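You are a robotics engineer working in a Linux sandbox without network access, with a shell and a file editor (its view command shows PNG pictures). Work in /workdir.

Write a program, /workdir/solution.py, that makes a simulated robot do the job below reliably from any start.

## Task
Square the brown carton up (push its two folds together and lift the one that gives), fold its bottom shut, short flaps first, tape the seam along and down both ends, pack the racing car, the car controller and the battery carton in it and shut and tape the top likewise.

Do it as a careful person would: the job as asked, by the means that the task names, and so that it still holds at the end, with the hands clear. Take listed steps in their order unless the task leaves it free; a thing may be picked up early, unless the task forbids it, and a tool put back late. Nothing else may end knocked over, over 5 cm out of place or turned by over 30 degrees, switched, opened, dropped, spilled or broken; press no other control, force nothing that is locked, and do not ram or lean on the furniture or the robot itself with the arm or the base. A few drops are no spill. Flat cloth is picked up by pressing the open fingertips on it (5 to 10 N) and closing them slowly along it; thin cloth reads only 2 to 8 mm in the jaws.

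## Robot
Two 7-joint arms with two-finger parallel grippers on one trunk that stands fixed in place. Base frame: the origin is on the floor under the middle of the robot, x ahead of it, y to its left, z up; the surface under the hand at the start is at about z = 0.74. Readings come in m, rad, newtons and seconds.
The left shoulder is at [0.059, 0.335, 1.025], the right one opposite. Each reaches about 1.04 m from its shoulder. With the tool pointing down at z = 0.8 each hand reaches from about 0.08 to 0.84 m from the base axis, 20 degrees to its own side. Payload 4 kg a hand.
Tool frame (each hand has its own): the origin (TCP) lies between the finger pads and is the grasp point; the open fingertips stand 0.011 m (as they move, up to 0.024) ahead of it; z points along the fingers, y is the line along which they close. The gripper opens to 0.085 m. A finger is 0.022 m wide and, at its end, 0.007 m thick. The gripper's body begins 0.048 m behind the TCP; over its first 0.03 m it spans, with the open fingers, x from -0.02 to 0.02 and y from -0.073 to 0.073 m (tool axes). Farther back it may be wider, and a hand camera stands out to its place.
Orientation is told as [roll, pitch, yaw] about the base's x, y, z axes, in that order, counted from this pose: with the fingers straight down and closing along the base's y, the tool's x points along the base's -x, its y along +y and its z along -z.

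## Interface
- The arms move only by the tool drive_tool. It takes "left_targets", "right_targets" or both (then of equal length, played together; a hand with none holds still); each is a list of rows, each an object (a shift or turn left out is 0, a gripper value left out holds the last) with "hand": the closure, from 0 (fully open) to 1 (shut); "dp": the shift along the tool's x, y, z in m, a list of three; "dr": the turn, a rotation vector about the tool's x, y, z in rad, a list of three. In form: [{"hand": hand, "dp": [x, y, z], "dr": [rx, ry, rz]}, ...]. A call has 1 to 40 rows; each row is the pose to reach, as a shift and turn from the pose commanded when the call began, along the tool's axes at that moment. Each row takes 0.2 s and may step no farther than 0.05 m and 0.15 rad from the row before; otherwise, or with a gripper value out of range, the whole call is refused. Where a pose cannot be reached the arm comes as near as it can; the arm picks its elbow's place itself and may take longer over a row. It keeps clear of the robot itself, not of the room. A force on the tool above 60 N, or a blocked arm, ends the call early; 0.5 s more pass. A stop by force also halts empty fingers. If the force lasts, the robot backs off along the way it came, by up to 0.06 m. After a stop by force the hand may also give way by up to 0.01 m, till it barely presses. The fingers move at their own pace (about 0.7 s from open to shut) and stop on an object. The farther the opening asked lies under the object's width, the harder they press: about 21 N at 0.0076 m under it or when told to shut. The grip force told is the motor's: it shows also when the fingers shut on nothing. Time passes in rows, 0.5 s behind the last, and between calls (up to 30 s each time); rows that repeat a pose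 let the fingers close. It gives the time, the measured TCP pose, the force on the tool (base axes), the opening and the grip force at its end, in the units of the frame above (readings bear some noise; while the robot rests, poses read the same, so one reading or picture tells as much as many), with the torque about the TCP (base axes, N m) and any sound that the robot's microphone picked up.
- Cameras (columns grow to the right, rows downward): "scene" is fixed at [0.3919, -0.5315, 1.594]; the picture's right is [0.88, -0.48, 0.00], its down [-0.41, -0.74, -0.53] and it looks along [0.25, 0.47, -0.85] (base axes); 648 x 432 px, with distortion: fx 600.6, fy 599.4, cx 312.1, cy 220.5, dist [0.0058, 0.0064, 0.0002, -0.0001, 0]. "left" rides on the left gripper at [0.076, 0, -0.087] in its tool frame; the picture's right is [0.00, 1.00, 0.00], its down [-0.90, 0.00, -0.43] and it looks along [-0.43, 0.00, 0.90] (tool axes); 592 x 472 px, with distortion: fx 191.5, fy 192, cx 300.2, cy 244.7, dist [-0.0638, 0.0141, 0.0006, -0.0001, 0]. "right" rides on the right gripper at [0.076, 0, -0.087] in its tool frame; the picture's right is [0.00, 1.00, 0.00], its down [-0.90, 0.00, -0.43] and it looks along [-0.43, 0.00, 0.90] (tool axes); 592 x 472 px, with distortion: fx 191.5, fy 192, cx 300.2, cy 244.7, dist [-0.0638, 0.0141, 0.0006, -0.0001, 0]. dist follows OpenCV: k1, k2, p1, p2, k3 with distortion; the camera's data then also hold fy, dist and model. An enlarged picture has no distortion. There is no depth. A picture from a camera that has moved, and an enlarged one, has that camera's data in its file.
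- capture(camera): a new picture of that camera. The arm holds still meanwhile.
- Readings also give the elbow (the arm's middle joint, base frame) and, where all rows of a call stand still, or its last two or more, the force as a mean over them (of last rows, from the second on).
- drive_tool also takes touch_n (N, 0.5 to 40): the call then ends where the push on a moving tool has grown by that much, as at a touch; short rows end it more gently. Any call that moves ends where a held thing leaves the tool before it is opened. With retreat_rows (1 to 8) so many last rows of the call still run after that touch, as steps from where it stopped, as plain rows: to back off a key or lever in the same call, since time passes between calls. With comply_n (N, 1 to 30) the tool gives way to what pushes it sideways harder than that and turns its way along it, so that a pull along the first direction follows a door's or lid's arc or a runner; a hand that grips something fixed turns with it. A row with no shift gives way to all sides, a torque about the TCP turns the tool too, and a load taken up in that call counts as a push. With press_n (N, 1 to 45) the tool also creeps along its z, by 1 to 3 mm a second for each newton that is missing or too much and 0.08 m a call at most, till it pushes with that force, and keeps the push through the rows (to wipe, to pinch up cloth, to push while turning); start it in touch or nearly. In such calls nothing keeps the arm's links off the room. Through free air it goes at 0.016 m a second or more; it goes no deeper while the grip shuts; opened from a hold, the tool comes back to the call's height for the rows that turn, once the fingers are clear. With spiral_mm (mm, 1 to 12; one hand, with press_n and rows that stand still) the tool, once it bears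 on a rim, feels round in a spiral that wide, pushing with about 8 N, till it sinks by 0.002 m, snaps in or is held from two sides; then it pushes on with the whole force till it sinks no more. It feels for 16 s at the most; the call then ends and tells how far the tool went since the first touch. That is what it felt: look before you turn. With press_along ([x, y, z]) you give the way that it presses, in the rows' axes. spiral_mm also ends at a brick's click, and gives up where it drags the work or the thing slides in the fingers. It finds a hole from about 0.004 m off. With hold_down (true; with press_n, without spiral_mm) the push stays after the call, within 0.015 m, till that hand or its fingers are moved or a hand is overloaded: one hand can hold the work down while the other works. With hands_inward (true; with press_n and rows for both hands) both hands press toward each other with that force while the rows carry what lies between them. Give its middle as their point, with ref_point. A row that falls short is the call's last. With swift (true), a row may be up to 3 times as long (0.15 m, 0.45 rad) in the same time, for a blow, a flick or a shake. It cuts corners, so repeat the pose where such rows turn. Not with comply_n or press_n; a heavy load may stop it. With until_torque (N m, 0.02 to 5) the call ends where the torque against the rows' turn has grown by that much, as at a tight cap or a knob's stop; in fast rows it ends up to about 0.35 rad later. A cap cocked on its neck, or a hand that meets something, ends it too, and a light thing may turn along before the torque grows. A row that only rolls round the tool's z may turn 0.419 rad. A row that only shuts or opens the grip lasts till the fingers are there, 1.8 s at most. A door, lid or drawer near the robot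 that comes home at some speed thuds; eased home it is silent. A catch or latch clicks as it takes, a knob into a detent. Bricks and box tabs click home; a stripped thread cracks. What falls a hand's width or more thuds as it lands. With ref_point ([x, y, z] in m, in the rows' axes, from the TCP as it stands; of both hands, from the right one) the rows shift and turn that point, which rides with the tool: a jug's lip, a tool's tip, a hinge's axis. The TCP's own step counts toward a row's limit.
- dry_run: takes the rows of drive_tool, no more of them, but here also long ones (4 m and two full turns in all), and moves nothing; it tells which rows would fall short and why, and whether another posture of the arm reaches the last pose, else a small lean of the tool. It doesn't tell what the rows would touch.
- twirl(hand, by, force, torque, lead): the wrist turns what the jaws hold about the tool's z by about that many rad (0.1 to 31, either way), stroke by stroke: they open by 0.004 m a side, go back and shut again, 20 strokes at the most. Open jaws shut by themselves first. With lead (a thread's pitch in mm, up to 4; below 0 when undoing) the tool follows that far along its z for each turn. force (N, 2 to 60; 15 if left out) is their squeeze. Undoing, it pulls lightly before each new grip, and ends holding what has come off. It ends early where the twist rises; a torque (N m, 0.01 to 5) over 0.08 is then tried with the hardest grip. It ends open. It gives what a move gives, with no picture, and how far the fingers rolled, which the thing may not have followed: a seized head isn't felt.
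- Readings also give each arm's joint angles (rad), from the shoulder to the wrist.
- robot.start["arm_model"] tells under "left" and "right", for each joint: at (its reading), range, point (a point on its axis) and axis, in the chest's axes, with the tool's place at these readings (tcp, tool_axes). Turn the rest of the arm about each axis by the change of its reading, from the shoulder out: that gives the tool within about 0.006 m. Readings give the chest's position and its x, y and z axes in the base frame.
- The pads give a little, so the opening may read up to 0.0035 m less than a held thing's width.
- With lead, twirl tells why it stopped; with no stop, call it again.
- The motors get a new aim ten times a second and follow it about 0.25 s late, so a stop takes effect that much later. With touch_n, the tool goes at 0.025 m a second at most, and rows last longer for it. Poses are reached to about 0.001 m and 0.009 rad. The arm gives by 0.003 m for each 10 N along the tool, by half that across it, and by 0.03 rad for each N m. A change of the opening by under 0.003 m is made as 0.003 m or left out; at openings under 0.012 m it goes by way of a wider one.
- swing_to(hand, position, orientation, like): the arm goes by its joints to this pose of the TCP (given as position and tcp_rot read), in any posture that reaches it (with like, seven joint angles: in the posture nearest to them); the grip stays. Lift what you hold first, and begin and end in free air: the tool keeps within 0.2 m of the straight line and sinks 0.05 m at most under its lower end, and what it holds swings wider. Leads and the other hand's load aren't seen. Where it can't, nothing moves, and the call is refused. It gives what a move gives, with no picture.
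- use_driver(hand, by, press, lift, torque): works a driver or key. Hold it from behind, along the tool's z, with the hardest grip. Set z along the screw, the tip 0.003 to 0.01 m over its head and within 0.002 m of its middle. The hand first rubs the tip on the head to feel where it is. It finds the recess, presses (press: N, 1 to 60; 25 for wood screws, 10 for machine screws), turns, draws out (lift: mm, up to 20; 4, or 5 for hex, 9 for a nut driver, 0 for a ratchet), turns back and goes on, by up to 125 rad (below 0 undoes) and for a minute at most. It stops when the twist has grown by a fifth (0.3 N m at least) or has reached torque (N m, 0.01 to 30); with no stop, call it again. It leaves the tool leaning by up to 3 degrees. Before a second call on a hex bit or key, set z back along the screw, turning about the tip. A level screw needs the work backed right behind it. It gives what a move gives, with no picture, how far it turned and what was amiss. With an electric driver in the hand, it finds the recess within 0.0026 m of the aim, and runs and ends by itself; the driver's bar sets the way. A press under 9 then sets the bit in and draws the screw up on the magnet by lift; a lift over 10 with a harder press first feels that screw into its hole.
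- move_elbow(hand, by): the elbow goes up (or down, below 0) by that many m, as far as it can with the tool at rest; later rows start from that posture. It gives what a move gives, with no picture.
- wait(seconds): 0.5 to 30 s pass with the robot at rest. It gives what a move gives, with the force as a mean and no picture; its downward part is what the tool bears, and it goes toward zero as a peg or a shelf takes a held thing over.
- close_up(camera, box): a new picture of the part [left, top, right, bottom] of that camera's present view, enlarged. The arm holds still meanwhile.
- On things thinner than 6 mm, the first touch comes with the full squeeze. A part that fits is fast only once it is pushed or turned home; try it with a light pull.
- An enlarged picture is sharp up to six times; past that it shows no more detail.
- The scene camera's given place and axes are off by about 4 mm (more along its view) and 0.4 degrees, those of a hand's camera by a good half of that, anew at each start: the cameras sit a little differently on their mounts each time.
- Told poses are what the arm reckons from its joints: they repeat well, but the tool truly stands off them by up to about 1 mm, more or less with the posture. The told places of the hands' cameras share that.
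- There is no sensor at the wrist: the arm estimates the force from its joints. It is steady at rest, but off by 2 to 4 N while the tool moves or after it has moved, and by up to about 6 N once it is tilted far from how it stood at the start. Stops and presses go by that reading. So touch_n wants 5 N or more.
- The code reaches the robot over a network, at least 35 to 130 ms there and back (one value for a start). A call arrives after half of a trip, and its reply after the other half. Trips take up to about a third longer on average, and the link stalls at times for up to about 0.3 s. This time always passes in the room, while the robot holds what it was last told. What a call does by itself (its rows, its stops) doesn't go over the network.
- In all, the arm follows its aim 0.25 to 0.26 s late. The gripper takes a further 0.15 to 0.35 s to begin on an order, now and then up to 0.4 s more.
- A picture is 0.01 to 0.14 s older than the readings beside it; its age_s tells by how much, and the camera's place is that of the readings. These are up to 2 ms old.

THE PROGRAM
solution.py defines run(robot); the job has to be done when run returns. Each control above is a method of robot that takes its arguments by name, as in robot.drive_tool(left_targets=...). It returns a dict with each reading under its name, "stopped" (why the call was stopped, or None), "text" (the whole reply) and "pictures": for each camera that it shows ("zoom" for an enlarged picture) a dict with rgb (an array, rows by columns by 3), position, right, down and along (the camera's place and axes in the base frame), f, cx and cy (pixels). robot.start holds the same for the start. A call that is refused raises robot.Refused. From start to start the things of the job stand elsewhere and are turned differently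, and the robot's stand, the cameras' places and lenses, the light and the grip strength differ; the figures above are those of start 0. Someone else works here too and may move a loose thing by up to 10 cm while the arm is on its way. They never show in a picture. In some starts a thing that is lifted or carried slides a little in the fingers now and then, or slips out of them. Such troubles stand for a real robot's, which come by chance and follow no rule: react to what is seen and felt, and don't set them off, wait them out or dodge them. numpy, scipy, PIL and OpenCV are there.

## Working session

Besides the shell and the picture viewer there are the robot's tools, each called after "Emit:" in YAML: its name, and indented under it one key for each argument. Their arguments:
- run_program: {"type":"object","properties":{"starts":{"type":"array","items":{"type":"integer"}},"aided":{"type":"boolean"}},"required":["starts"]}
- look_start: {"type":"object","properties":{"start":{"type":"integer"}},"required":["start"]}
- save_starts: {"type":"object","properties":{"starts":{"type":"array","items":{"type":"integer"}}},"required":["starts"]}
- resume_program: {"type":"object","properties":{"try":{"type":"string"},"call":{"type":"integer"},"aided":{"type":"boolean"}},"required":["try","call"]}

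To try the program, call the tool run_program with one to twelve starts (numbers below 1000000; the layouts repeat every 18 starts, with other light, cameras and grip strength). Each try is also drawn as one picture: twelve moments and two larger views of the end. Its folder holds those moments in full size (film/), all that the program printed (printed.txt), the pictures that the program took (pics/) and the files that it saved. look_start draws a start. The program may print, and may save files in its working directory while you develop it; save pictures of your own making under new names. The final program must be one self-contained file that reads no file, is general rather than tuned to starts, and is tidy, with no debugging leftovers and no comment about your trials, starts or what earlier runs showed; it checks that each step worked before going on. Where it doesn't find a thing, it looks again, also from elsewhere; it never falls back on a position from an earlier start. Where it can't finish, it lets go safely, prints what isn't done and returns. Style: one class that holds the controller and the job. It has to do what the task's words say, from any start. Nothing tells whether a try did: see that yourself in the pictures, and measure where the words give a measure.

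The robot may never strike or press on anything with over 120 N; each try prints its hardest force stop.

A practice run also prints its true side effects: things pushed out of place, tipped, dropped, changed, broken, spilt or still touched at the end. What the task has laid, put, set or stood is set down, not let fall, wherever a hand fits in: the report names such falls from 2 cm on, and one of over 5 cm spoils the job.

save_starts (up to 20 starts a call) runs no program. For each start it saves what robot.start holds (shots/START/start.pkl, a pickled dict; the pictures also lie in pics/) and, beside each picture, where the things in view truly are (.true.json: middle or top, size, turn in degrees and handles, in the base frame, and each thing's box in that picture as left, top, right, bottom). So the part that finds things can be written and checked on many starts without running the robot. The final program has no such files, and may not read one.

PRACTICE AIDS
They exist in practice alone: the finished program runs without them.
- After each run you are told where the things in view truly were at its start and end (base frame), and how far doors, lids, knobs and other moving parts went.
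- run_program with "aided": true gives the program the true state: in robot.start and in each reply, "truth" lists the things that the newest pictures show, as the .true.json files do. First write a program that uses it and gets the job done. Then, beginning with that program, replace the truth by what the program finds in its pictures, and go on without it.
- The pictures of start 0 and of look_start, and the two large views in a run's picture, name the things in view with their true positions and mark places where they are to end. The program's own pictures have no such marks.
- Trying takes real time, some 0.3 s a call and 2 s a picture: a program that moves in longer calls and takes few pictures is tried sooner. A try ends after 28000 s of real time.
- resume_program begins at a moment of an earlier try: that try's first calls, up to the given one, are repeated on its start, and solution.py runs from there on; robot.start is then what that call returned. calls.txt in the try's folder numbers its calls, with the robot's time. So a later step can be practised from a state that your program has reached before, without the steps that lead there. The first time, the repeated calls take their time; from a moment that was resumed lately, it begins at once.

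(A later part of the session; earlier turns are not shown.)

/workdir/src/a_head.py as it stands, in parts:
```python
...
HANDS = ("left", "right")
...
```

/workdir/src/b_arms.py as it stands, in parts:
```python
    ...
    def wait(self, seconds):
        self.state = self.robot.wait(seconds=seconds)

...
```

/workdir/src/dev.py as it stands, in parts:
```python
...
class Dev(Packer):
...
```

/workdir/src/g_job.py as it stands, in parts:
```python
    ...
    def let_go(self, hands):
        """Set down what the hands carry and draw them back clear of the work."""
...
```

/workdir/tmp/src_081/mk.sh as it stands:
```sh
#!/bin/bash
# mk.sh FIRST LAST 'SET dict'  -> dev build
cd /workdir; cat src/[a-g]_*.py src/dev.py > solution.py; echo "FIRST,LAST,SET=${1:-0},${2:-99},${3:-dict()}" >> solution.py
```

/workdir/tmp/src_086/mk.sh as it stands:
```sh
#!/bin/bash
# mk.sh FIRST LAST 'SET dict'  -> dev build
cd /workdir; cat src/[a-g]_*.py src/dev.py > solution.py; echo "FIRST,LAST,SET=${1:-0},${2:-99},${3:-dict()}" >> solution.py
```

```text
truly, at the start (base frame, m): racing car middle [0.557, 0.139, 0.758], turned 8.0 degrees; brown carton inside top [0.525, -0.042, 0.828], turned -139.0 degrees; car controller middle [0.733, 0.003, 0.756], turned 105.0 degrees; battery carton middle [0.844, 0.135, 0.766], turned 151.0 degrees; brown carton back top flap middle [0.487, -0.258, 0.752], turned to 0.0 degrees (shut 90.0, open 0.0); brown carton back wall middle [0.426, -0.187, 0.752], turned to 178.0 degrees (shut 90.0, open 0.0); brown carton right top flap middle [0.458, -0.278, 0.745], turned to -0.0 degrees (shut 90.0, open 0.0); brown carton right wall middle [0.399, -0.21, 0.745], turned to 2.0 degrees (shut 90.0, open 0.0); brown carton front top flap middle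 [0.616, -0.146, 0.742], turned to 0.0 degrees (shut 90.0, open 0.0); brown carton back bottom flap middle [0.364, -0.116, 0.752], turned to 0.0 degrees (shut 90.0, open 0.0); brown carton left top flap middle [0.64, -0.12, 0.749], turned to 0.0 degrees (shut 90.0, open 0.0); brown carton right bottom flap middle [0.34, -0.142, 0.745], turned to -0.0 degrees (shut 90.0, open 0.0); brown carton left wall middle [0.581, -0.052, 0.749], turned to 2.0 degrees (shut 90.0, open 0.0); brown carton front bottom flap middle [0.493, -0.005, 0.742], turned to 0.0 degrees (shut 90.0, open 0.0); brown carton left bottom flap middle [0.522, 0.015, 0.749], turned to 0.0 degrees (shut 90.0, open 0.0); spoiler middle [0.665, 0.255, 0.771], turned -90.0 degrees
truly, at the end (base frame, m): brown carton middle [0.478, -0.062, 0.792], turned 18.0 degrees; spoiler middle [0.665, 0.255, 0.771], turned -90.0 degrees; lamp bar middle [0.62, 0.328, 0.76], turned -90.0 degrees; bumper middle [0.62, 0.392, 0.762], turned -90.0 degrees; red tape gun middle [0.619, -0.581, 0.769], turned 9.0 degrees; aerial tube middle [0.7, 0.385, 0.818], turned -90.0 degrees; brown carton back top flap middle [0.518, -0.186, 0.843], turned to 90.3 degrees (shut 90.0, open 0.0); brown carton back wall middle [0.531, -0.227, 0.792], turned to 90.1 degrees (shut 90.0, open 0.0); bumper middle [0.62, 0.442, 0.762], turned -90.0 degrees; brown carton left top flap middle [0.43, -0.169, 0.839], turned to 90.0 degrees (shut 90.0, open 0.0); brown carton front top flap middle [0.491, -0.103, 0.843], turned to 90.3 degrees (shut 90.0, open 0.0); brown carton left wall middle [0.389, -0.182, 0.792], turned to 89.9 degrees (shut 90.0, open 0.0); brown carton right top flap middle [0.579, -0.12, 0.839], turned to 90.0 degrees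 (shut 90.0, open 0.0); truck body middle [0.793, 0.335, 0.784], turned -90.0 degrees
truly, parts that move: brown carton back top flap turns from 90 (shut) to 0 (open) degrees: 0 at the start, -0.8 to 90.4 on the way, 90.3 at the end; brown carton back wall turns from 90 (shut) to 0 (open) degrees: 178 at the start, 46.6 to 178 on the way, 90.1 at the end; brown carton right top flap turns from 90 (shut) to 0 (open) degrees: -0 at the start, -0 to 91.4 on the way, 90 at the end; brown carton right wall turns from 90 (shut) to 0 (open) degrees: 2 at the start, 2 to 133.4 on the way, 89.9 at the end; brown carton front top flap turns from 90 (shut) to 0 (open) degrees: 0 at the start, -1.5 to 90.3 on the way, 90.3 at the end; brown carton back bottom flap turns from 90 (shut) to 0 (open) degrees: 0 at the start, -1.5 to 90.3 on the way, 90 at the end; brown carton left top flap turns from 90 (shut) to 0 (open) degrees: 0 at the start, 0 to 91.3 on the way, 90 at the end; brown carton right bottom flap turns from 90 (shut) to 0 (open) degrees: -0 at the start, -0 to 91.2 on the way, 89.7 at the end
The carton is packed and taped.

start 116: the program ran to its end; ended at 707 s after 337 calls; force stops 0; side effects: none; picture: runs/093_start116/film.png
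truly, at the start (base frame, m): racing car middle [0.407, 0.065, 0.758], turned 96.0 degrees; brown carton inside top [0.599, -0.01, 0.828], turned -119.0 degrees; car controller middle [0.515, 0.179, 0.756], turned -117.0 degrees; battery carton middle [0.787, 0.203, 0.766], turned -27.0 degrees; brown carton back wall middle [0.557, -0.18, 0.752], turned to 178.0 degrees (shut 90.0, open 0.0); brown carton back bottom flap middle [0.474, -0.135, 0.752], turned to 0.0 degrees (shut 90.0, open 0.0); brown carton back top flap middle [0.639, -0.225, 0.752], turned to 0.0 degrees (shut 90.0, open 0.0); brown carton front bottom flap middle [0.556, 0.014, 0.742], turned to 0.0 degrees (shut 90.0, open 0.0); brown carton left wall middle [0.655, -0.001, 0.749], turned to 2.0 degrees (shut 90.0, open 0.0); spoiler middle [0.615, 0.355, 0.771], turned -90.0 degrees; brown carton left bottom flap middle [0.576, 0.043, 0.749], turned to 0.0 degrees (shut 90.0, open 0.0); brown carton front top flap middle [0.721, -0.076, 0.742], turned to 0.0 degrees (shut 90.0, open 0.0); brown carton left top flap middle [0.734, -0.044, 0.749], turned to 0.0 degrees (shut 90.0, open 0.0); red tape gun middle [0.533, -0.475, 0.769], turned -12.0 degrees; lamp bar middle [0.57, 0.428, 0.76], turned -90.0 degrees; aerial tube middle [0.65, 0.485, 0.818], turned -90.0 degrees
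truly, at the end (base frame, m): brown carton middle [0.474, -0.06, 0.792], turned 20.0 degrees; red tape gun middle [0.534, -0.478, 0.769], turned -11.0 degrees; spoiler middle [0.615, 0.355, 0.771], turned -90.0 degrees; brown carton back top flap middle [0.518, -0.183, 0.843], turned to 90.3 degrees (shut 90.0, open 0.0); brown carton back wall middle [0.533, -0.224, 0.792], turned to 89.9 degrees (shut 90.0, open 0.0); brown carton left top flap middle [0.429, -0.169, 0.839], turned to 90.0 degrees (shut 90.0, open 0.0); aerial tube middle [0.65, 0.485, 0.818], turned -90.0 degrees; brown carton front top flap middle [0.489, -0.101, 0.843], turned to 90.3 degrees (shut 90.0, open 0.0); brown carton left wall middle [0.389, -0.183, 0.792], turned to 90.1 degrees (shut 90.0, open 0.0); brown carton right top flap middle [0.577, -0.115, 0.839], turned to 90.0 degrees (shut 90.0, open 0.0); truck body middle [0.743, 0.435, 0.784], turned -90.0 degrees
truly, parts that move: brown carton back wall turns from 90 (shut) to 0 (open) degrees: 178 at the start, 46.2 to 178 on the way, 89.9 at the end; brown carton back bottom flap turns from 90 (shut) to 0 (open) degrees: 0 at the start, -1.4 to 90.3 on the way, 90 at the end; brown carton back top flap turns from 90 (shut) to 0 (open) degrees: 0 at the start, -1.2 to 90.4 on the way, 90.3 at the end; brown carton front bottom flap turns from 90 (shut) to 0 (open) degrees: 0 at the start, -1.5 to 90.3 on the way, 90 at the end; brown carton left wall turns from 90 (shut) to 0 (open) degrees: 2 at the start, 2 to 133.8 on the way, 90.1 at the end; brown carton left bottom flap turns from 90 (shut) to 0 (open) degrees: 0 at the start, 0 to 91.9 on the way, 89.7 at the end; brown carton front top flap turns from 90 (shut) to 0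 (open) degrees: 0 at the start, -1.9 to 90.3 on the way, 90.3 at the end; brown carton left top flap turns from 90 (shut) to 0 (open) degrees: 0 at the start, 0 to 91.3 on the way, 90 at the end
The carton is packed and taped.

start 117: the program ran to its end; ended at 750 s after 358 calls; force stops 0; side effects: none; picture: runs/093_start117/film.png
truly, at the start (base frame, m): racing car middle [0.49, -0.032, 0.758], turned -116.0 degrees; brown carton inside top [0.614, -0.191, 0.828], turned -108.0 degrees; car controller middle [0.821, 0.06, 0.756], turned 111.0 degrees; battery carton middle [0.692, 0.096, 0.766], turned 150.0 degrees; brown carton back bottom flap middle [0.513, -0.336, 0.752], turned to 0.0 degrees (shut 90.0, open 0.0); spoiler middle [0.615, 0.205, 0.771], turned -90.0 degrees; brown carton right bottom flap middle [0.506, -0.371, 0.745], turned to -0.0 degrees (shut 90.0, open 0.0); lamp bar middle [0.57, 0.278, 0.76], turned -90.0 degrees; brown carton back wall middle [0.602, -0.366, 0.752], turned to 178.0 degrees (shut 90.0, open 0.0); brown carton front bottom flap middle [0.567, -0.175, 0.742], turned to 0.0 degrees (shut 90.0, open 0.0); brown carton left bottom flap middle [0.582, -0.143, 0.749], turned to 0.0 degrees (shut 90.0, open 0.0); brown carton right wall middle [0.591, -0.399, 0.745], turned to 2.0 degrees (shut 90.0, open 0.0); bumper middle [0.57, 0.342, 0.762], turned -90.0 degrees; aerial tube middle [0.65, 0.335, 0.818], turned -90.0 degrees; brown carton left wall middle [0.667, -0.171, 0.749], turned to 2.0 degrees (shut 90.0, open 0.0); brown carton back top flap middle [0.691, -0.396, 0.752], turned to 0.0 degrees (shut 90.0, open 0.0)
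truly, at the end (base frame, m): brown carton middle [0.474, -0.062, 0.792], turned 19.0 degrees; lamp bar middle [0.57, 0.278, 0.76], turned -90.0 degrees; spoiler middle [0.615, 0.205, 0.771], turned -90.0 degrees; bumper middle [0.57, 0.342, 0.762], turned -90.0 degrees; aerial tube middle [0.65, 0.335, 0.818], turned -90.0 degrees; red tape gun middle [0.515, -0.573, 0.769], turned -3.0 degrees; bumper middle [0.57, 0.392, 0.762], turned -90.0 degrees; brown carton back top flap middle [0.515, -0.186, 0.843], turned to 90.3 degrees (shut 90.0, open 0.0); brown carton back wall middle [0.529, -0.227, 0.792], turned to 89.9 degrees (shut 90.0, open 0.0); brown carton left top flap middle [0.427, -0.17, 0.839], turned to 90.0 degrees (shut 90.0, open 0.0); truck body middle [0.743, 0.285, 0.784], turned -90.0 degrees; brown carton front top flap middle [0.488, -0.103, 0.843], turned to 90.3 degrees (shut 90.0, open 0.0); brown carton left wall middle [0.386, -0.183, 0.792], turned to 90.1 degrees (shut 90.0, open 0.0); brown carton right top flap middle [0.576, -0.119, 0.839], turned to 90.0 degrees (shut 90.0, open 0.0)
truly, parts that move: brown carton back bottom flap turns from 90 (shut) to 0 (open) degrees: 0 at the start, -1.3 to 90.3 on the way, 90 at the end; brown carton right bottom flap turns from 90 (shut) to 0 (open) degrees: -0 at the start, -0 to 90.7 on the way, 89.7 at the end; brown carton back wall turns from 90 (shut) to 0 (open) degrees: 178 at the start, 46.5 to 178 on the way, 89.9 at the end; brown carton front bottom flap turns from 90 (shut) to 0 (open) degrees: 0 at the start, -1.5 to 90.3 on the way, 90 at the end; brown carton left bottom flap turns from 90 (shut) to 0 (open) degrees: 0 at the start, 0 to 90.4 on the way, 89.7 at the end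; brown carton right wall turns from 90 (shut) to 0 (open) degrees: 2 at the start, 2 to 133.5 on the way, 90.1 at the end; brown carton left wall turns from 90 (shut) to 0 (open) degrees: 2 at the start, 2 to 133.5 on the way, 90.1 at the end; brown carton back top flap turns from 90 (shut) to 0 (open) degrees: 0 at the start, -1.1 to 90.3 on the way, 90.3 at the end
Trouble: a move ended early: the battery carton slipped out of the fingers
The carton is packed and taped.
```

View /workdir/runs/093_start109/film.png

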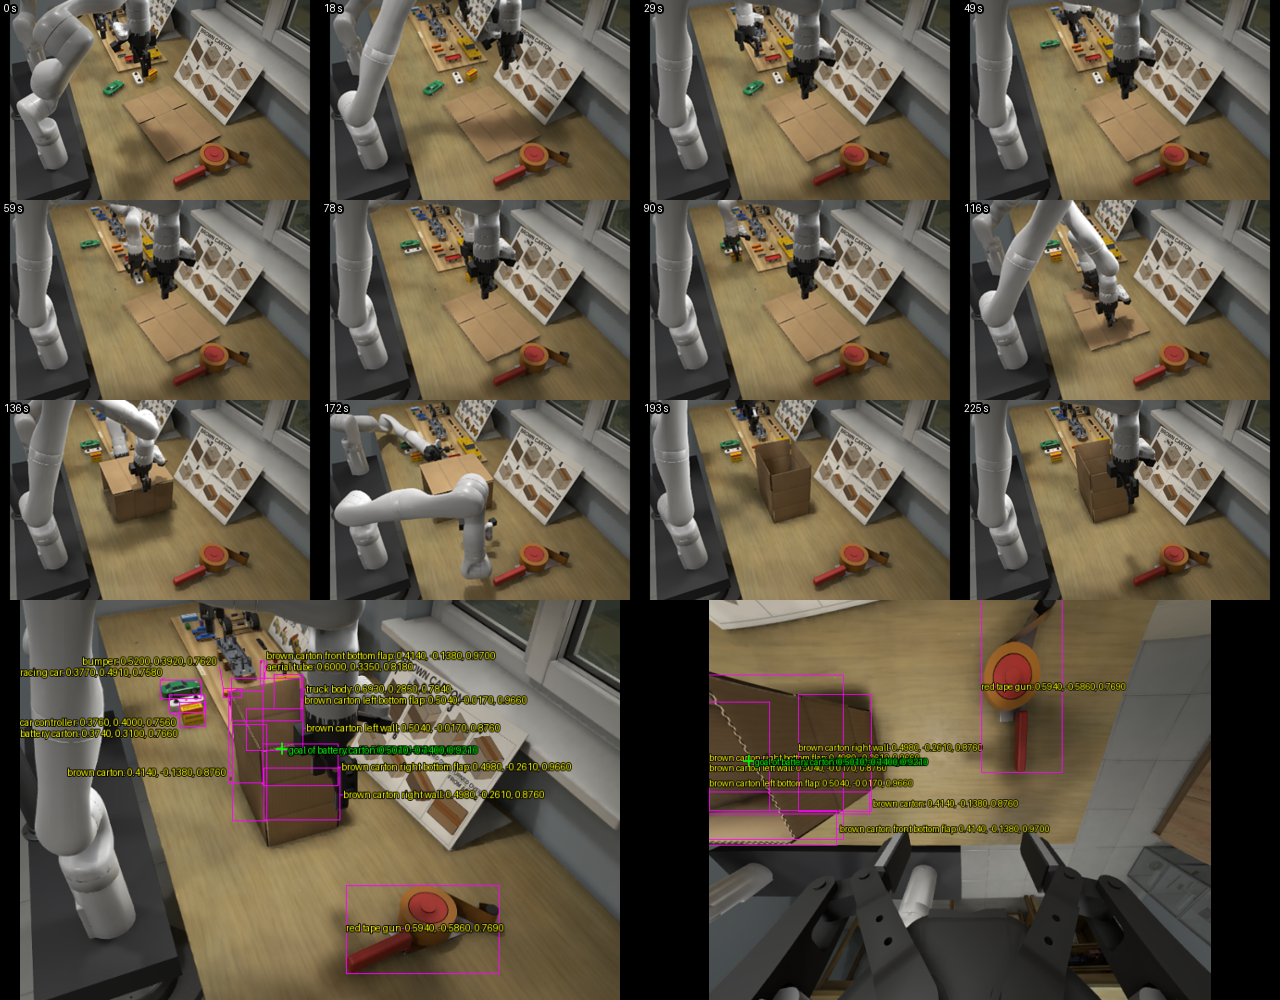

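```bash
cd /workdir/runs/093_start109; ls . film pics; cut -c1-260 calls.txt | tail -45
```

```text
.:
calls.txt
film
film.png
pics
printed.txt
solution.py

film:
00_0s.png
01_18s.png
02_29s.png
03_49s.png
04_59s.png
05_78s.png
06_90s.png
07_116s.png
08_136s.png
09_172s.png
10_193s.png
11_225s.png

pics:
000_left.json
000_left.png
000_right.json
000_right.png
000_scene.json
000_scene.png
007_left.json
007_left.png
008_right.json
008_right.png
011_left.json
011_left.png
012_right.json
012_right.png
015_left.json
015_left.png
019_left.json
019_left.png
032_left.json
032_left.png
036_left.json
036_left.png
049_left.json
049_left.png
053_left.json
053_left.png
067_right.json
067_right.png
069_right.json
069_right.png
078_right.json
078_right.png
094_right.json
094_right.png
097_right.json
097_right.png
111_right.json
111_right.png
113_right.json
113_right.png
115_right.json
115_right.png
123_right.json
123_right.png
61 124.4 s drive_tool
62 125.3 s drive_tool
63 126.9 s drive_tool
64 128.6 s drive_tool
65 136.2 s drive_tool
66 136.9 s drive_tool
67 139.0 s drive_tool
68 142.9 s drive_tool
69 152.5 s wait
70 157.0 s drive_tool
71 158.3 s drive_tool
72 160.3 s drive_tool
73 160.4 s capture
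74 161.3 s drive_tool
75 161.3 s capture
76 164.9 s drive_tool
77 171.9 s drive_tool
78 174.3 s drive_tool
79 176.5 s drive_tool
80 181.8 s drive_tool
81 182.9 s drive_tool
82 184.1 s drive_tool
83 186.1 s drive_tool
84 190.5 s drive_tool
85 193.2 s drive_tool
86 193.2 s capture
87 194.1 s drive_tool
88 194.2 s capture
89 199.9 s drive_tool
90 199.9 s capture
91 203.0 s drive_tool
92 204.4 s drive_tool
93 205.3 s drive_tool
94 206.0 s drive_tool
95 211.2 s drive_tool
96 214.1 s drive_tool
97 214.1 s capture
98 216.5 s drive_tool
99 217.6 s drive_tool
100 218.4 s drive_tool
101 219.1 s drive_tool
102 222.1 s drive_tool
103 223.2 s drive_tool
104 224.5 s drive_tool
105 225.4 s drive_tool
```

```bash
cd /workdir/dev; python3 vf.py 092 093; cat rs.py; cat ../src/dev.py; cat mv.py
```

```text
093_start109 failed ValueError('max() iterable argument is empty')
# rs.py RUN T FIRST LAST ['extra SET items'] [xN 'extra line'] : dev build that resumes RUN at time T; prints the call number
import sys,pickle,glob,re,subprocess,numpy as np
d='/workdir/runs/'+sys.argv[1]; T=float(sys.argv[2]); L=pickle.load(open(d+'/log.pkl','rb'))
calls=[(int(l.split()[0]),float(l.split()[1])) for l in open(d+'/calls.txt') if l[0].isdigit()]
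call=[c for c in calls if c[1]<=T+0.06][-1]
def lit(x):
    if isinstance(x,dict): return '{'+','.join('%r:%s'%(k,lit(v)) for k,v in x.items())+'}'
    if isinstance(x,np.ndarray): return 'np.array(%s)'%np.round(x.astype(float),5).tolist()
    if isinstance(x,(tuple,list)): return '('+''.join(lit(v)+',' for v in x)+')'
    return repr(round(float(x),4)) if isinstance(x,(float,np.floating)) else repr(x)
fix=lambda p: p if p is None or len(p)<4 or not isinstance(p[3],(bool,np.bool_)) else (*p[:3],'hub' if p[3] else 'plate')
last={c:[e for e in L if e['cam']==c][-1] for c in('left','right')}
nxt=next((e for e in L if e['t']>T),L[-1]); places=dict(nxt['places']); places['tape gun']=fix(places.get('tape gun'))
home=next((fix(e['places']['tape gun']) for e in L if e['tag']=='inhand' and e['t']<=T),None)
parked=sorted([n for n in places if n not in('carton','tape gun') and places[n] and abs(places[n][0]-.375)<1e-6],key=lambda n:-places[n][1]) if int(sys.argv[3])==0 else None
if parked is None:
    P=next(e for e in L if 'carton' in e['places'])['places']; parked=sorted([n for n in P if n not in('carton','tape gun')],key=lambda n:-P[n][1])
S='dict(mounts=%s,table_tints=%s,places=%s,gun_home=%s,parked=%r,%s)'%(lit({c:last[c]['mount'] for c in last}),lit({c:last[c]['tint'] for c in last}),lit(places),lit(home),parked,sys.argv[5] if len(sys.argv)>5 else '')
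if len(sys.argv)>6: subprocess.run(['/workdir/src/mkx.sh',sys.argv[6],'FIRST,LAST,SET=%s,%s,%s\n%s'%(sys.argv[3],sys.argv[4],S,sys.argv[7] if len(sys.argv)>7 else '')])
else: subprocess.run(['/workdir/src/mk.sh',sys.argv[3],sys.argv[4],S])
print('call',call,lit(places),parked)


import pickle,traceback,time
np.set_printoptions(precision=1, suppress=True, linewidth=170)
def _err(p,t,per=180): return 'None' if p is None else '?' if t is None else str(np.array([(p[0]-t[0])*1e3,(p[1]-t[1])*1e3,wrap(p[2]-t[2],per)]))
def _fmt(p): return 'None' if p is None else '%.3f %.3f %.0f'%tuple(p[:3])
class Dev(Packer):
    log=[]; moves=[]; heard_log=[]; T={}; all={}; out=open('dev.txt','w'); misfit=score=scale=0; support=slit=taped=''
    def say(s,*a): print('t%.0f'%s.state['t'],*a,file=s.out,flush=True)
    def picture(s,cam):
        r=s.robot.capture(camera=cam); t=r.get('truth') or []; s.T={x['name']:x for x in (t['things'] if isinstance(t,dict) else t)}
        s.all=dict(s.all,**s.T); pic=r['pictures'][cam]
        s.log.append(dict(cam=cam,pic=dict(pic,rgb=cv2.imencode('.png',pic['rgb'])[1]),truth=s.T,t=s.state['t'],tag='',pose={h:s.pose(h) for h in HANDS},w={h:s.opening(h) for h in HANDS},mount=s.mounts.get(cam),tint=s.table_tints.get(cam),places=dict(s.places),slip=s.gun_slip))
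        return s.developed(cam,pic) if cam in HANDS else pic
    def note(s,tag):
        s.say('  ',tag,'L',s.force('left'),'R',s.force('right'),'w %.1f %.1f'%(s.opening('left')*1e3,s.opening('right')*1e3),' '.join(x[7:] for x in s.heard_log)); s.heard_log.clear()
    def drive(s,rows,jaws,options):
        stop=Packer.drive(s,rows,jaws,options); s.heard_log+=[l for l in s.state['text'].split('\n') if l.startswith('heard')]
        where=[(f.name,f.lineno) for f in traceback.extract_stack() if f.name in vars(Packer) and f.name not in ('drive','move','go','reach','travel','lift','grip','lower','carry')][-1:]
        s.moves.append(dict(t=s.state['t'],rows=rows,q={h:s.joints(h) for h in HANDS},F={h:s.force(h) for h in HANDS},pose={h:s.pose(h) for h in HANDS},w={h:s.opening(h) for h in HANDS},stop=stop,text=s.state['text'],where=where))
        if stop: s.say('  STOP',where,stop[:150 if 'held' not in stop else 45])
        return stop
    def xy(s,n): t=s.T.get(n); return t and (t['centre'][0],t['centre'][1],t['yaw'])
    def tag(s,x): s.log[-1]['tag']=x; return '#%d'%(len(s.log)-1)
    def see_good(s,picture,name):
        p=Packer.see_good(s,picture,name); s.say('see',s.tag(name),name,_fmt(p),'err',_err(p,s.xy(name)),'mis %.1f'%(s.misfit*1e3),'' if p is None or p[3]==GOODS[name]['size'] else p[3]); return p
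    def see_gun(s,picture):
        p=Packer.see_gun(s,picture); s.say('see',s.tag('gun'),'gun',_fmt(p),'err',_err(p,s.xy('red tape gun')),'mis %.1f'%(s.misfit*1e3)); return p
    def lies_at(s,picture,name,place):
        r=Packer.lies_at(s,picture,name,place); s.say('hover',s.tag('hover '+name),name,r,'err',_err(place,s.xy(name if name in GOODS else 'red tape gun'))); return r
    def see_gun_in_hand(s,picture):
        r=Packer.see_gun_in_hand(s,picture); g=s.T.get('red tape gun'); p,R=s.pose('right'); tr=''
        if g and r is not None:
            c=R.T@(np.array(g['centre'])-p); o,G=gun_in_hand(r-(r if s.gun_seat is None else s.gun_seat)); u=unit(R.T@(np.array(g['centre'])-g['handles'][0]))
            tr='err %s true beta %.1f'%((o-c)*1e3,math.degrees(math.atan2(u[2],u[0]))-16)
        s.say('inhand',s.tag('inhand'),None if r is None else r*[1e3,1e3,1],'mis %.1f'%s.misfit,tr); return r
    def see_tape(s,picture,seam,end):
        r=Packer.see_tape(s,picture,seam,end); s.log[-1]['seam']=seam,end; s.say('tape',s.tag('tape'),end,r,np.round(s.taped*100)); return r
    def see_packed(s,picture,place):
        r=Packer.see_packed(s,picture,place); s.tag('packed'); return r
    def true_carton(s,shape):
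        t=s.T.get('brown carton back wall'); A=np.array; s.th=s.cz=0
        if t is None: return None
        if shape=='flat':
            ax=t['axis']; d=unit([ax[1],-ax[0],0]); c=A(t['pivot'])+0.205*d; return (c[0],c[1],bearing(d))
        a=unit(t['axis']); P=A(t['pivot']); v=A(t['centre'])-P
        d=Rotation.from_rotvec(a*0.00175/0.12).as_matrix()@unit(v-a*(v@a)); th=180-t['now']
        u=-cos(th)*d+sin(th)*np.cross(d,a); C=P+0.12*d-0.085*u; s.th=th; s.cz=C[2]
        return (C[0],C[1],bearing(d))
    def see_carton(s,picture,shape,guess,spread):
        s.slit=''; p,sure=Packer.see_carton(s,picture,shape,guess,spread); s.log[-1]['guess']=guess,spread
        s.say('see',s.tag(shape),shape,_fmt(p),sure,'err',_err(p,s.true_carton(shape),360 if shape=='flat' else 180),'sc %.2f'%s.score,s.support,'%.1f'%s.scale,np.round(s.slit,2).tolist() if shape=='flat' else 'wall %.0f z %.3f'%(s.th,s.cz),
              ' '.join('%s%s=%.0f'%(n.split()[2][0],n.split()[3][0],t['now']) for n,t in sorted(s.T.items()) if 'flap' in n and abs(t['now'])>1.5 and abs(t['now']-90)>1.5))
        return p,sure
    def attempt(s,step,tries,hands=HANDS):
        def wrapped():
            s.say('STEP',getattr(step,'func',step).__name__)
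            try: step()
            except (RuntimeError,s.robot.Refused) as e:
                s.say('TROUBLE',e,[(f.name,f.lineno) for f in traceback.extract_tb(e.__traceback__)][1:-1]); print('t%.0f'%s.state['t'],end=' '); s.picture('scene'); s.tag('trouble'); raise
        return Packer.attempt(s,wrapped,min(tries,s.tries),hands)
    tries=10
    def steps(s): return Packer.steps(s)[FIRST:LAST]
def run(robot):
    s=Dev(robot)
    try:
        for k,v in SET.items(): setattr(s,k,v)
        s.do_job(); print('t%.0f'%s.state['t'])
    finally:
        pickle.dump(s.log,open('log.pkl','wb')); pickle.dump(s.moves,open('moves.pkl','wb'))
import sys,pickle,glob,numpy as np
np.set_printoptions(precision=1,suppress=True,linewidth=200)
d=glob.glob('/workdir/runs/%s*'%sys.argv[1])[0]; M=pickle.load(open(d+'/moves.pkl','rb')); t0,t1=float(sys.argv[2]),float(sys.argv[3]); what=sys.argv[4] if len(sys.argv)>4 else 'F'
for m in M:
    if t0<=m['t']<=t1:
        o='%.1f %s:%s'%(m['t'],*(m['where'][0] if m['where'] else ('',''))); 
        for h in ('left','right'):
            if 'F' in what: o+=' %s%s w%.0f'%(h[0].upper(),m['F'][h],m['w'][h]*1e3)
            if 'p' in what: o+=' p'+np.array2string(m['pose'][h][0]*1e3,precision=0)
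            if 'e' in what: o+=' e'+np.array2string((m['pose'][h][0]-m['rows'][-1][h][0])*1e3,precision=0)
            if 'q' in what: o+=' q'+np.array2string(m['q'][h],precision=2)
        print(o,(m['stop'] or '')[:50],' '.join(l[7:] for l in m['text'].split('\n') if l.startswith('heard')))
```

View /workdir/tmp/m.png

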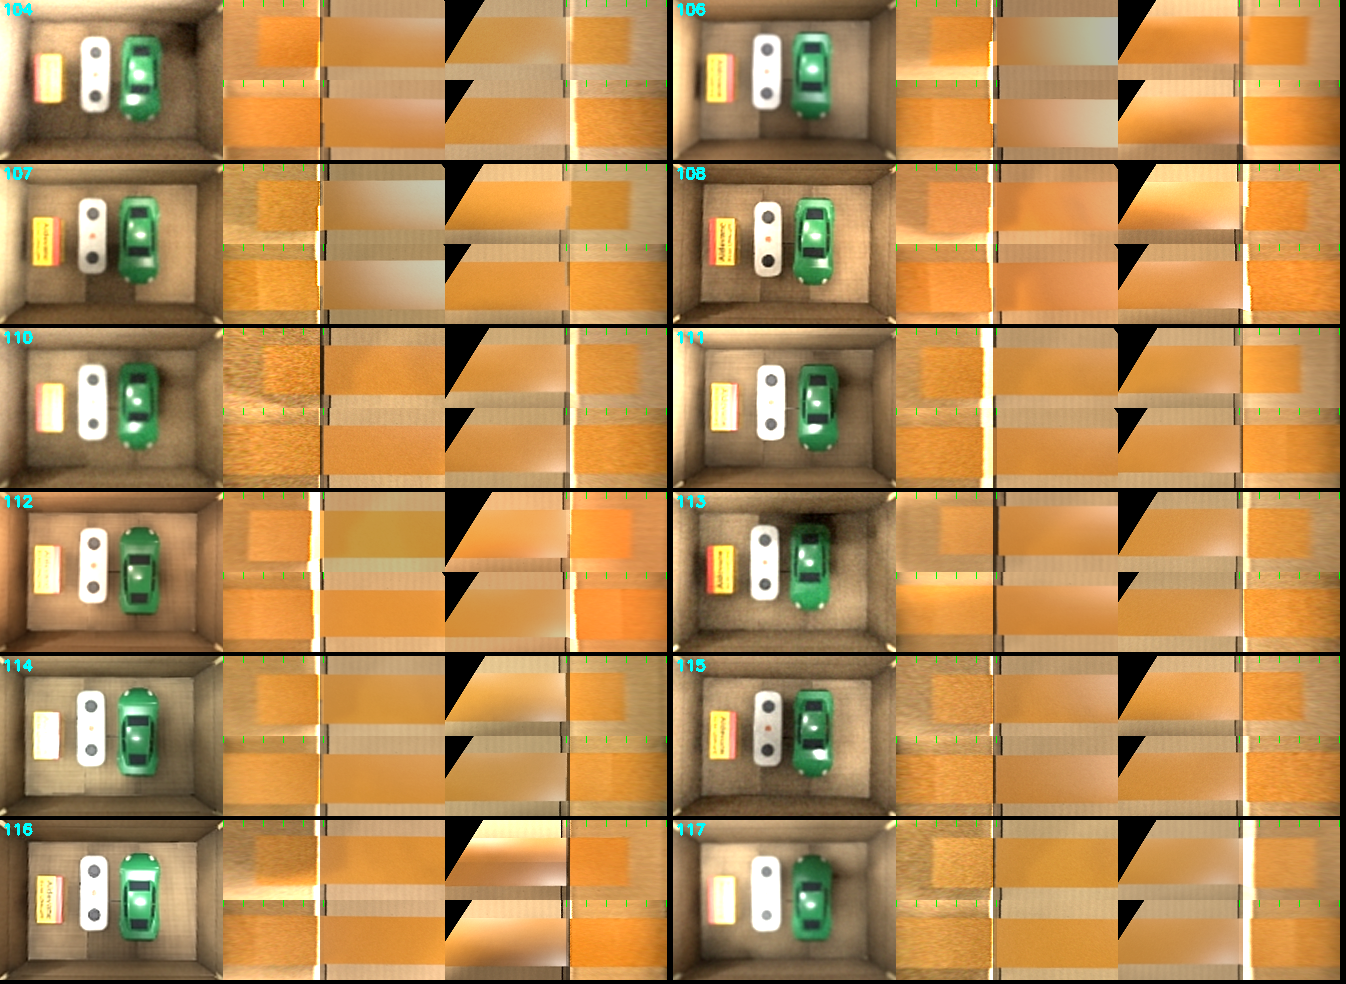

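```bash
cd /workdir; bash src/mk.sh 0 3; grep -n "def move" -A42 src/b_arms.py | head -5
```

```text
101:    def move(self, left=None, right=None, step=0.04, jaws=None, squeezing=False, **options):
102-        """Drive through poses (one or a list for each hand) and return why it ended early, or None.
103-
104-        jaws gives openings by hand. A hand without poses keeps its goal, and with it its push.
105-        The robot also reports a held thing gone when open fingers leave what they pressed on,
```

Emit:
run_program:
  starts: [109]
  aided: true

```text
start 109: the program ran to its end; ended at 204 s after 90 calls; force stops 0; side effects: none; picture: runs/094_start109/film.png
truly, at the start (base frame, m): brown carton middle [0.553, -0.21, 0.742], turned -81.0 degrees; racing car middle [0.396, 0.012, 0.758], turned 32.0 degrees; brown carton inside top [0.508, -0.217, 0.828], turned -81.0 degrees; car controller middle [0.534, 0.037, 0.756], turned -92.0 degrees; battery carton middle [0.606, 0.02, 0.766], turned 26.0 degrees; brown carton back bottom flap middle [0.485, -0.392, 0.752], turned to 0.0 degrees (shut 90.0, open 0.0); brown carton right bottom flap middle [0.494, -0.426, 0.745], turned to -0.0 degrees (shut 90.0, open 0.0); brown carton front bottom flap middle [0.46, -0.224, 0.742], turned to 0.0 degrees (shut 90.0, open 0.0); brown carton left bottom flap middle [0.458, -0.189, 0.749], turned to 0.0 degrees (shut 90.0, open 0.0); brown carton back wall middle [0.578, -0.378, 0.752], turned to 178.0 degrees (shut 90.0, open 0.0); spoiler middle [0.565, 0.205, 0.771], turned -90.0 degrees; brown carton right wall middle [0.583, -0.413, 0.745], turned to 2.0 degrees (shut 90.0, open 0.0); brown carton left wall middle [0.547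, -0.175, 0.749], turned to 2.0 degrees (shut 90.0, open 0.0); lamp bar middle [0.52, 0.278, 0.76], turned -90.0 degrees; brown carton back top flap middle [0.671, -0.364, 0.752], turned to 0.0 degrees (shut 90.0, open 0.0); brown carton right top flap middle [0.672, -0.399, 0.745], turned to -0.0 degrees (shut 90.0, open 0.0)
truly, at the end (base frame, m): brown carton middle [0.415, -0.141, 0.876], turned -89.0 degrees; racing car middle [0.378, 0.49, 0.758], turned 0.0 degrees; brown carton inside top [0.502, -0.139, 0.921], turned -89.0 degrees; car controller middle [0.376, 0.4, 0.756], turned 179.0 degrees; battery carton middle [0.374, 0.31, 0.766], turned 0.0 degrees; brown carton right bottom flap middle [0.504, -0.26, 0.966], turned to 0.0 degrees (shut 90.0, open 0.0); brown carton left bottom flap middle [0.5, -0.017, 0.966], turned to 0.0 degrees (shut 90.0, open 0.0); brown carton right wall middle [0.504, -0.26, 0.876], turned to 90.3 degrees (shut 90.0, open 0.0); spoiler middle [0.565, 0.205, 0.771], turned -90.0 degrees; aerial tube middle [0.6, 0.335, 0.818], turned -90.0 degrees; lamp bar middle [0.52, 0.278, 0.76], turned -90.0 degrees; brown carton left wall middle [0.5, -0.017, 0.876], turned to 90.3 degrees (shut 90.0, open 0.0); bumper middle [0.52, 0.392, 0.762], turned -90.0 degrees; brown carton front bottom flap middle [0.416, -0.141, 0.97], turned to 0.2 degrees (shut 90.0, open 0.0); truck body middle [0.693, 0.285, 0.784], turned -90.0 degrees; red tape gun middle [0.594, -0.586, 0.769], turned 5.0 degrees
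truly, parts that move: brown carton back bottom flap turns from 90 (shut) to 0 (open) degrees: 0 at the start, 0 to 0 on the way, 0 at the end; brown carton right bottom flap turns from 90 (shut) to 0 (open) degrees: -0 at the start, -0 to -0 on the way, 0 at the end; brown carton front bottom flap turns from 90 (shut) to 0 (open) degrees: 0 at the start, 0 to 0.2 on the way, 0.2 at the end; brown carton left bottom flap turns from 90 (shut) to 0 (open) degrees: 0 at the start, 0 to 0 on the way, 0 at the end; brown carton back wall turns from 90 (shut) to 0 (open) degrees: 178 at the start, 47.4 to 178 on the way, 89.7 at the end; brown carton right wall turns from 90 (shut) to 0 (open) degrees: 2 at the start, 2 to 132.6 on the way, 90.3 at the end; brown carton left wall turns from 90 (shut) to 0 (open) degrees: 2 at the start, 2 to 132.6 on the way, 90.3 at the end; brown carton back top flap turns from 90 (shut) to 0 (open) degrees: 0 at the start, 0 to 0.1 on the way, 0.1 at the end
The carton is packed and taped.
t204
```

```bash
cd /workdir; tail -12 runs/094_start109/dev.txt; python3 dev/mv.py 094 160 204 F; echo; grep -h "STOP.*stand_up\|STOP.*turn_over" runs/0[6-9]*/dev.txt | sed 's/^t[0-9]* *//' | sort | uniq -c | sort -rn | head -20
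cat > solution.py <<'EOF'
def run(robot):
    s=robot.start
    print(s['text'][:1500])
    r=robot.capture(camera='scene')
    t=r.get('truth'); t=t['things'] if isinstance(t,dict) else t
    for x in t:
        if 'brown carton' in x['name']: print(x['name'],x['centre'],x.get('now'))
    r=robot.wait(seconds=0.5)
    print(r['left_wrist_force'],r['right_wrist_force'])
EOF
```

```text
t92    set L [-0.8  0.9 -2.9] R [ 0.8  1.5 -0.4] w 32.0 0.0 
t96 STEP open_carton
t102 see #10 flat 0.565 -0.298 98 True err [-0.3 -3.5 -0.2] sc 1.21 [ 6.  9. 12. 12.] -1.1 [0.07999999821186066, 0.3499999940395355] 
t107 see #11 flat 0.564 -0.297 98 True err [-1.  -3.2 -0.2] sc 1.28 [ 5. 12. 12. 12.] -1.5 [0.019999999552965164, 0.3100000023841858] 
t124 see #12 flat 0.480 -0.204 91 True err [2.  0.7 0.5] sc 1.25 [ 5.  8. 12. 12.] -0.5 [0.03999999910593033, 0.550000011920929] 
t132    squeeze L [-2.9 35.6  9.7] R [  2.7 -38.5   0.5] w 60.8 85.5 
t164 see #13 lying 0.477 -0.123 91 True err [-0.7 -4.6  0.3] sc 1.48 [12. 12. 12. 12.] 0.5 wall 87 z 0.828 
t164 STEP stand_carton
t165 see #14 lying 0.477 -0.123 91 True err [-0.8 -4.4  0.2] sc 1.48 [12. 12. 12. 12.] 0.4 wall 87 z 0.828 
t179    squeeze L [-1.5 24.3 -0.9] R [ -0.9 -25.1   4.4] w 63.2 61.2 
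t189   STOP [('stand_up', 981)] stopped in row 5 (left hand): the held thing 
t198 see #15 standing 0.503 -0.135 91 True err [0.3 3.3 0.5] sc 1.47 [ 6. 12. 12. 12.] 1.6 wall 90 z 0.876 
160.2 square_up:958 L[-0.1  0.1  0. ] w85 R[ 0.1 -0.1  0.9] w85  
162.0 square_up:959 L[ 0.6 -0.2 -0.2] w85 R[0.4 0.1 1. ] w85  
164.3 look_for_carton:827 L[ 0.6  0.8 -0.4] w85 R[0.  0.1 0.7] w0  
165.3 look_for_carton:827 L[ 0.6  0.7 -0.3] w85 R[-0.2  0.5  1.5] w0  
169.5 stand_up:974 L[-0.9 -0.4 -2.7] w60 R[ 0.9 -1.4 -1.1] w60  
176.5 stand_up:975 L[-1.8  0.3 -1.9] w60 R[-1.  -0.8  1.7] w60  
179.3 stand_up:976 L[-1.5 24.3 -0.9] w63 R[ -0.9 -25.1   4.4] w61  
181.3 stand_up:978 L[-1.5 24.4 -2. ] w59 R[ -0.8 -23.9   0.4] w62  
185.7 stand_up:979 L[ 0.3 22.  -1.9] w59 R[  0.4 -22.9   1.3] w62  
187.4 stand_up:980 L[-1.2 21.3 -1.4] w59 R[ -0.5 -22.    0.8] w62  
188.7 stand_up:981 L[-0.8  1.5 -1.6] w57 R[ 1.  -0.3  1. ] w60 stopped in row 5 (left hand): the held thing left  
189.9 stand_up:981 L[-1.7  0.4 -1. ] w60 R[-1.8 -0.4  1.2] w60  
191.6 stand_up:982 L[-0.4  1.2 -1.1] w60 R[-1.8 -1.3  1.9] w60  
195.9 retire:414 L[ 0.3  0.2 -1.2] w60 R[ 1.5 -0.3  1.4] w60  
198.3 look_for_carton:827 L[-0.2  1.3 -1.4] w60 R[ 1.8 -1.1 -0.4] w0  
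199.6 let_go:1529 L[-0.1  1.3 -1.3] w80 R[ 2.3  0.9 -0.3] w20  
200.9 let_go:1530 L[ 0.   1.  -1.2] w80 R[0.2 2.4 1.2] w20  
200.9 let_go:1531 L[ 0.   1.  -1.2] w80 R[0.2 2.4 1.2] w20  
203.5 retire:414 L[-0.5 -0.1 -0.2] w80 R[0.  1.2 0.8] w20  

     20 STOP [('turn_over', 1004)] stopped in row 5 (left hand): the held thing 
     20 STOP [('stand_up', 958)] stopped in row 5 (left hand): the held thing 
      8 STOP [('stand_up', 897)] stopped in row 5 (left hand): the held thing 
      7 STOP [('stand_up', 928)] stopped in row 5 (left hand): the held thing 
      5 STOP [('turn_over', 972)] stopped in row 5 (left hand): the held thing 
      5 STOP [('turn_over', 941)] stopped in row 5 (left hand): the held thing 
      4 STOP [('stand_up', 958)] stopped in row 5 (right hand): the held thing
      4 STOP [('stand_up', 928)] stopped in row 5 (right hand): the held thing
      3 STOP [('turn_over', 1020)] stopped in row 4 (left hand): the held thing 
      3 STOP [('stand_up', 974)] stopped in row 5 (left hand): the held thing 
      2 STOP [('turn_over', 998)] stopped in row 1 (left hand): the held thing 
      2 STOP [('turn_over', 972)] stopped in row 4 (left hand): the held thing 
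      2 STOP [('turn_over', 941)] stopped in row 5 (right hand): the held thing
      2 STOP [('turn_over', 1004)] stopped in row 5 (right hand): the held thing
      2 STOP [('stand_up', 897)] stopped in row 5 (right hand): the held thing
      1 STOP [('turn_over', 972)] stopped in row 5 (right hand): the held thing
      1 STOP [('turn_over', 972)] stopped in row 4 (right hand): the held thing
      1 STOP [('turn_over', 936)] stopped in row 4 (right hand): the held thing
      1 STOP [('turn_over', 1026)] stopped in row 4 (left hand): the held thing 
      1 STOP [('turn_over', 1022)] stopped in row 1 (left hand): the held thing 
```

Emit:
resume_program:
  try: "093_start109"
  call: 80
  aided: true

```text
start 109: the program crashed; ended at 182 s after 1 calls; force stops 0; side effects: parcel right is still touched; parcel left is still touched; picture: runs/095_start109/film.png
truly, at the start (base frame, m): brown carton middle [0.553, -0.21, 0.742], turned -81.0 degrees; racing car middle [0.396, 0.012, 0.758], turned 32.0 degrees; brown carton inside top [0.508, -0.217, 0.828], turned -81.0 degrees; car controller middle [0.534, 0.037, 0.756], turned -92.0 degrees; battery carton middle [0.606, 0.02, 0.766], turned 26.0 degrees; brown carton back bottom flap middle [0.485, -0.392, 0.752], turned to 0.0 degrees (shut 90.0, open 0.0); brown carton right bottom flap middle [0.494, -0.426, 0.745], turned to -0.0 degrees (shut 90.0, open 0.0); brown carton front bottom flap middle [0.46, -0.224, 0.742], turned to 0.0 degrees (shut 90.0, open 0.0); brown carton left bottom flap middle [0.458, -0.189, 0.749], turned to 0.0 degrees (shut 90.0, open 0.0); brown carton back wall middle [0.578, -0.378, 0.752], turned to 178.0 degrees (shut 90.0, open 0.0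); spoiler middle [0.565, 0.205, 0.771], turned -90.0 degrees; brown carton right wall middle [0.583, -0.413, 0.745], turned to 2.0 degrees (shut 90.0, open 0.0); brown carton left wall middle [0.547, -0.175, 0.749], turned to 2.0 degrees (shut 90.0, open 0.0); lamp bar middle [0.52, 0.278, 0.76], turned -90.0 degrees; brown carton back top flap middle [0.671, -0.364, 0.752], turned to 0.0 degrees (shut 90.0, open 0.0); brown carton right top flap middle [0.672, -0.399, 0.745], turned to -0.0 degrees (shut 90.0, open 0.0)
truly, at the end (base frame, m): brown carton middle [0.42, -0.147, 0.891], turned -92.0 degrees; racing car middle [0.377, 0.491, 0.758], turned 0.0 degrees; brown carton inside top [0.497, -0.15, 0.951], turned -92.0 degrees; car controller middle [0.376, 0.4, 0.756], turned 180.0 degrees; battery carton middle [0.374, 0.31, 0.766], turned 0.0 degrees; brown carton left wall middle [0.508, -0.019, 0.911], turned to 95.9 degrees (shut 90.0, open 0.0); brown carton right wall middle [0.502, -0.262, 0.904], turned to 95.9 degrees (shut 90.0, open 0.0); brown carton left top flap middle [0.526, -0.017, 0.823], turned to 0.0 degrees (shut 90.0, open 0.0); brown carton right bottom flap middle [0.484, -0.264, 0.992], turned to 0.0 degrees (shut 90.0, open 0.0); brown carton left bottom flap middle [0.491, -0.021, 0.999], turned to 0.0 degrees (shut 90.0, open 0.0); brown carton right top flap middle [0.519, -0.26, 0.816], turned to -0.0 degrees (shut 90.0, open 0.0); brown carton back wall middle [0.59, -0.135, 0.924], turned to 84.1 degrees (shut 90.0, open 0.0); brown carton back top flap middle [0.608, -0.133, 0.832], turned to 0.0 degrees (shut 90.0, open 0.0); brown carton back bottom flap middle [0.572, -0.137, 1.016], turned to 0.0 degrees (shut 90.0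, open 0.0); brown carton front bottom flap middle [0.402, -0.149, 0.983], turned to 0.1 degrees (shut 90.0, open 0.0); brown carton front top flap middle [0.438, -0.145, 0.799], turned to 0.1 degrees (shut 90.0, open 0.0)
truly, parts that move: brown carton back bottom flap turns from 90 (shut) to 0 (open) degrees: 0 at the start, 0 to 0 on the way, 0 at the end; brown carton right bottom flap turns from 90 (shut) to 0 (open) degrees: -0 at the start, -0 to -0 on the way, 0 at the end; brown carton front bottom flap turns from 90 (shut) to 0 (open) degrees: 0 at the start, 0 to 0.1 on the way, 0.1 at the end; brown carton left bottom flap turns from 90 (shut) to 0 (open) degrees: 0 at the start, 0 to 0 on the way, 0 at the end; brown carton back wall turns from 90 (shut) to 0 (open) degrees: 178 at the start, 47.2 to 178 on the way, 84.1 at the end; brown carton right wall turns from 90 (shut) to 0 (open) degrees: 2 at the start, 2 to 132.8 on the way, 95.9 at the end; brown carton left wall turns from 90 (shut) to 0 (open) degrees: 2 at the start, 2 to 132.8 on the way, 95.9 at the end; brown carton back top flap turns from 90 (shut) to 0 (open) degrees: 0 at the start, 0 to 0 on the way, 0 at the end
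t: 181.8
left_position: [0.5336, 0.0018, 0.9113]
left_tcp_rot: [-0.009, -1.255, -1.555]
left_wrist_force: [-0.7, 4.3, -2.5]
left_moment: [-0.32, -0.34, 0.05]
left_grip_width: 0.0705
left_grip_force: 0.1
left_joint angles: [-0.581, 1.396, -1.26, 1.744, -0.091, 0.426, -1.463]
left_elbow: [0.4, 0.565, 1.104]
right_position: [0.5292, -0.2824, 0.9134]
right_tcp_rot: [-0.005, -1.255, 1.567]
right_wrist_force: [-1.3, -2.7, 1.6]
right_moment: [-0.24, -0.21, -0.18]
right_grip_width: 0.0572
right_grip_force: 0.1
right_joint angles: [-0.342, 0.97, 0.246, 1.567, -1.121, 1.714, -0.461]
right_elbow: [0.3859, -0.4521, 1.2613]
left joints allow a turn about the tool's z of: [5.585, -2.443]
right joints allow a turn about the tool's z of: [2.618, -5.236]
chest position: [-0.0001, -0.0, 1.0247]
chest axes: [[1.0, 0.0, -0.0001], [0.0, 1.0, 0.0], [0.0001, 0.0, 1.0]]
stopped in row 19 (right hand): the held thing left the tool; the commanded pose is now the measured one
brown carton [0.42, -0.147, 0.891] None
Traceback (most recent call last):
  File "solution.py", line 7, in run
    if 'brown carton' in x['name']: print(x['name'],x['centre'],x.get('now'))
                                                    ~^^^^^^^^^^
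KeyError: 'centre'
```

```bash
cd /workdir; cat src/mkx.sh; cat src/x5.py; cat > src/x6.py <<'EOF'

_do=Dev.do_job
def _do2(s):
    s.let_go(HANDS); _do(s)
Dev.do_job=_do2
EOF
python3 dev/rs.py 094_start109 185 2 3 '' x6; tail -5 solution.py | cut -c1-600
```

```text
#!/bin/bash
cd /workdir; cat src/[a-g]_*.py src/dev.py src/$1.py > solution.py; echo "$2" >> solution.py
class Drop(Dev):
    """Lets the carton go once, part of the way round."""
    dropped=False
    def carry(s,*pairs,step=0.04):
        if len(pairs)>10 and not s.dropped:
            s.dropped=True; k=round(DROP*(len(pairs)-1)); Dev.carry(s,*pairs[:k+1])
            u=unit(s.goal['left'][0]-s.goal['right'][0]); s.move(shifted(s.goal['left'],0.014*u),shifted(s.goal['right'],-0.014*u)); s.wait(0.5)
            raise RuntimeError('dropped on purpose')
        Dev.carry(s,*pairs,step=step)
Dev0=Dev
def run(robot):
    s=Drop(robot)
    try:
        for k,v in SET.items(): setattr(s,k,v)
        s.do_job(); print('t%.0f'%s.state['t'])
    finally:
        pickle.dump(s.log,open('log.pkl','wb')); pickle.dump(s.moves,open('moves.pkl','wb'))
call (79, 181.3) {'racing car':(0.375,0.49,0,),'car controller':(0.375,0.4,0,),'battery carton':(0.375,0.31,0,),'tape gun':(0.5958,-0.5845,5.6413,'plate',),'carton':(0.5,-0.14,91.3051,)} ['racing car', 'car controller', 'battery carton']
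def _do2(s):
    s.let_go(HANDS); _do(s)
Dev.do_job=_do2
FIRST,LAST,SET=2,3,dict(mounts={'left':np.array([-0.00046, 0.00126, 0.00062, 0.00663, 0.00425, 0.00125]),'right':np.array([-0.00023, 0.00117, 0.00046, 0.00158, -0.00102, -0.00047])},table_tints={'left':np.array([0.13404, 0.37742, 4.84785]),'right':np.array([0.24435, 0.43437, 4.757])},places={'racing car':(0.375,0.49,0,),'car controller':(0.375,0.4,0,),'battery carton':(0.375,0.31,0,),'tape gun':(0.5958,-0.5845,5.6413,'plate',),'carton':(0.5,-0.14,91.3051,)},gun_home=None,parked=['racing car', 'car controller', 'battery carton'],)
```

```bash
cd /workdir; sed -i "s/'carton':(0.5,-0.14,91.3051,)/'carton':(0.477,-0.123,91.3,)/" solution.py; tail -1 solution.py | cut -c250-600
```

```text
(no output)
```

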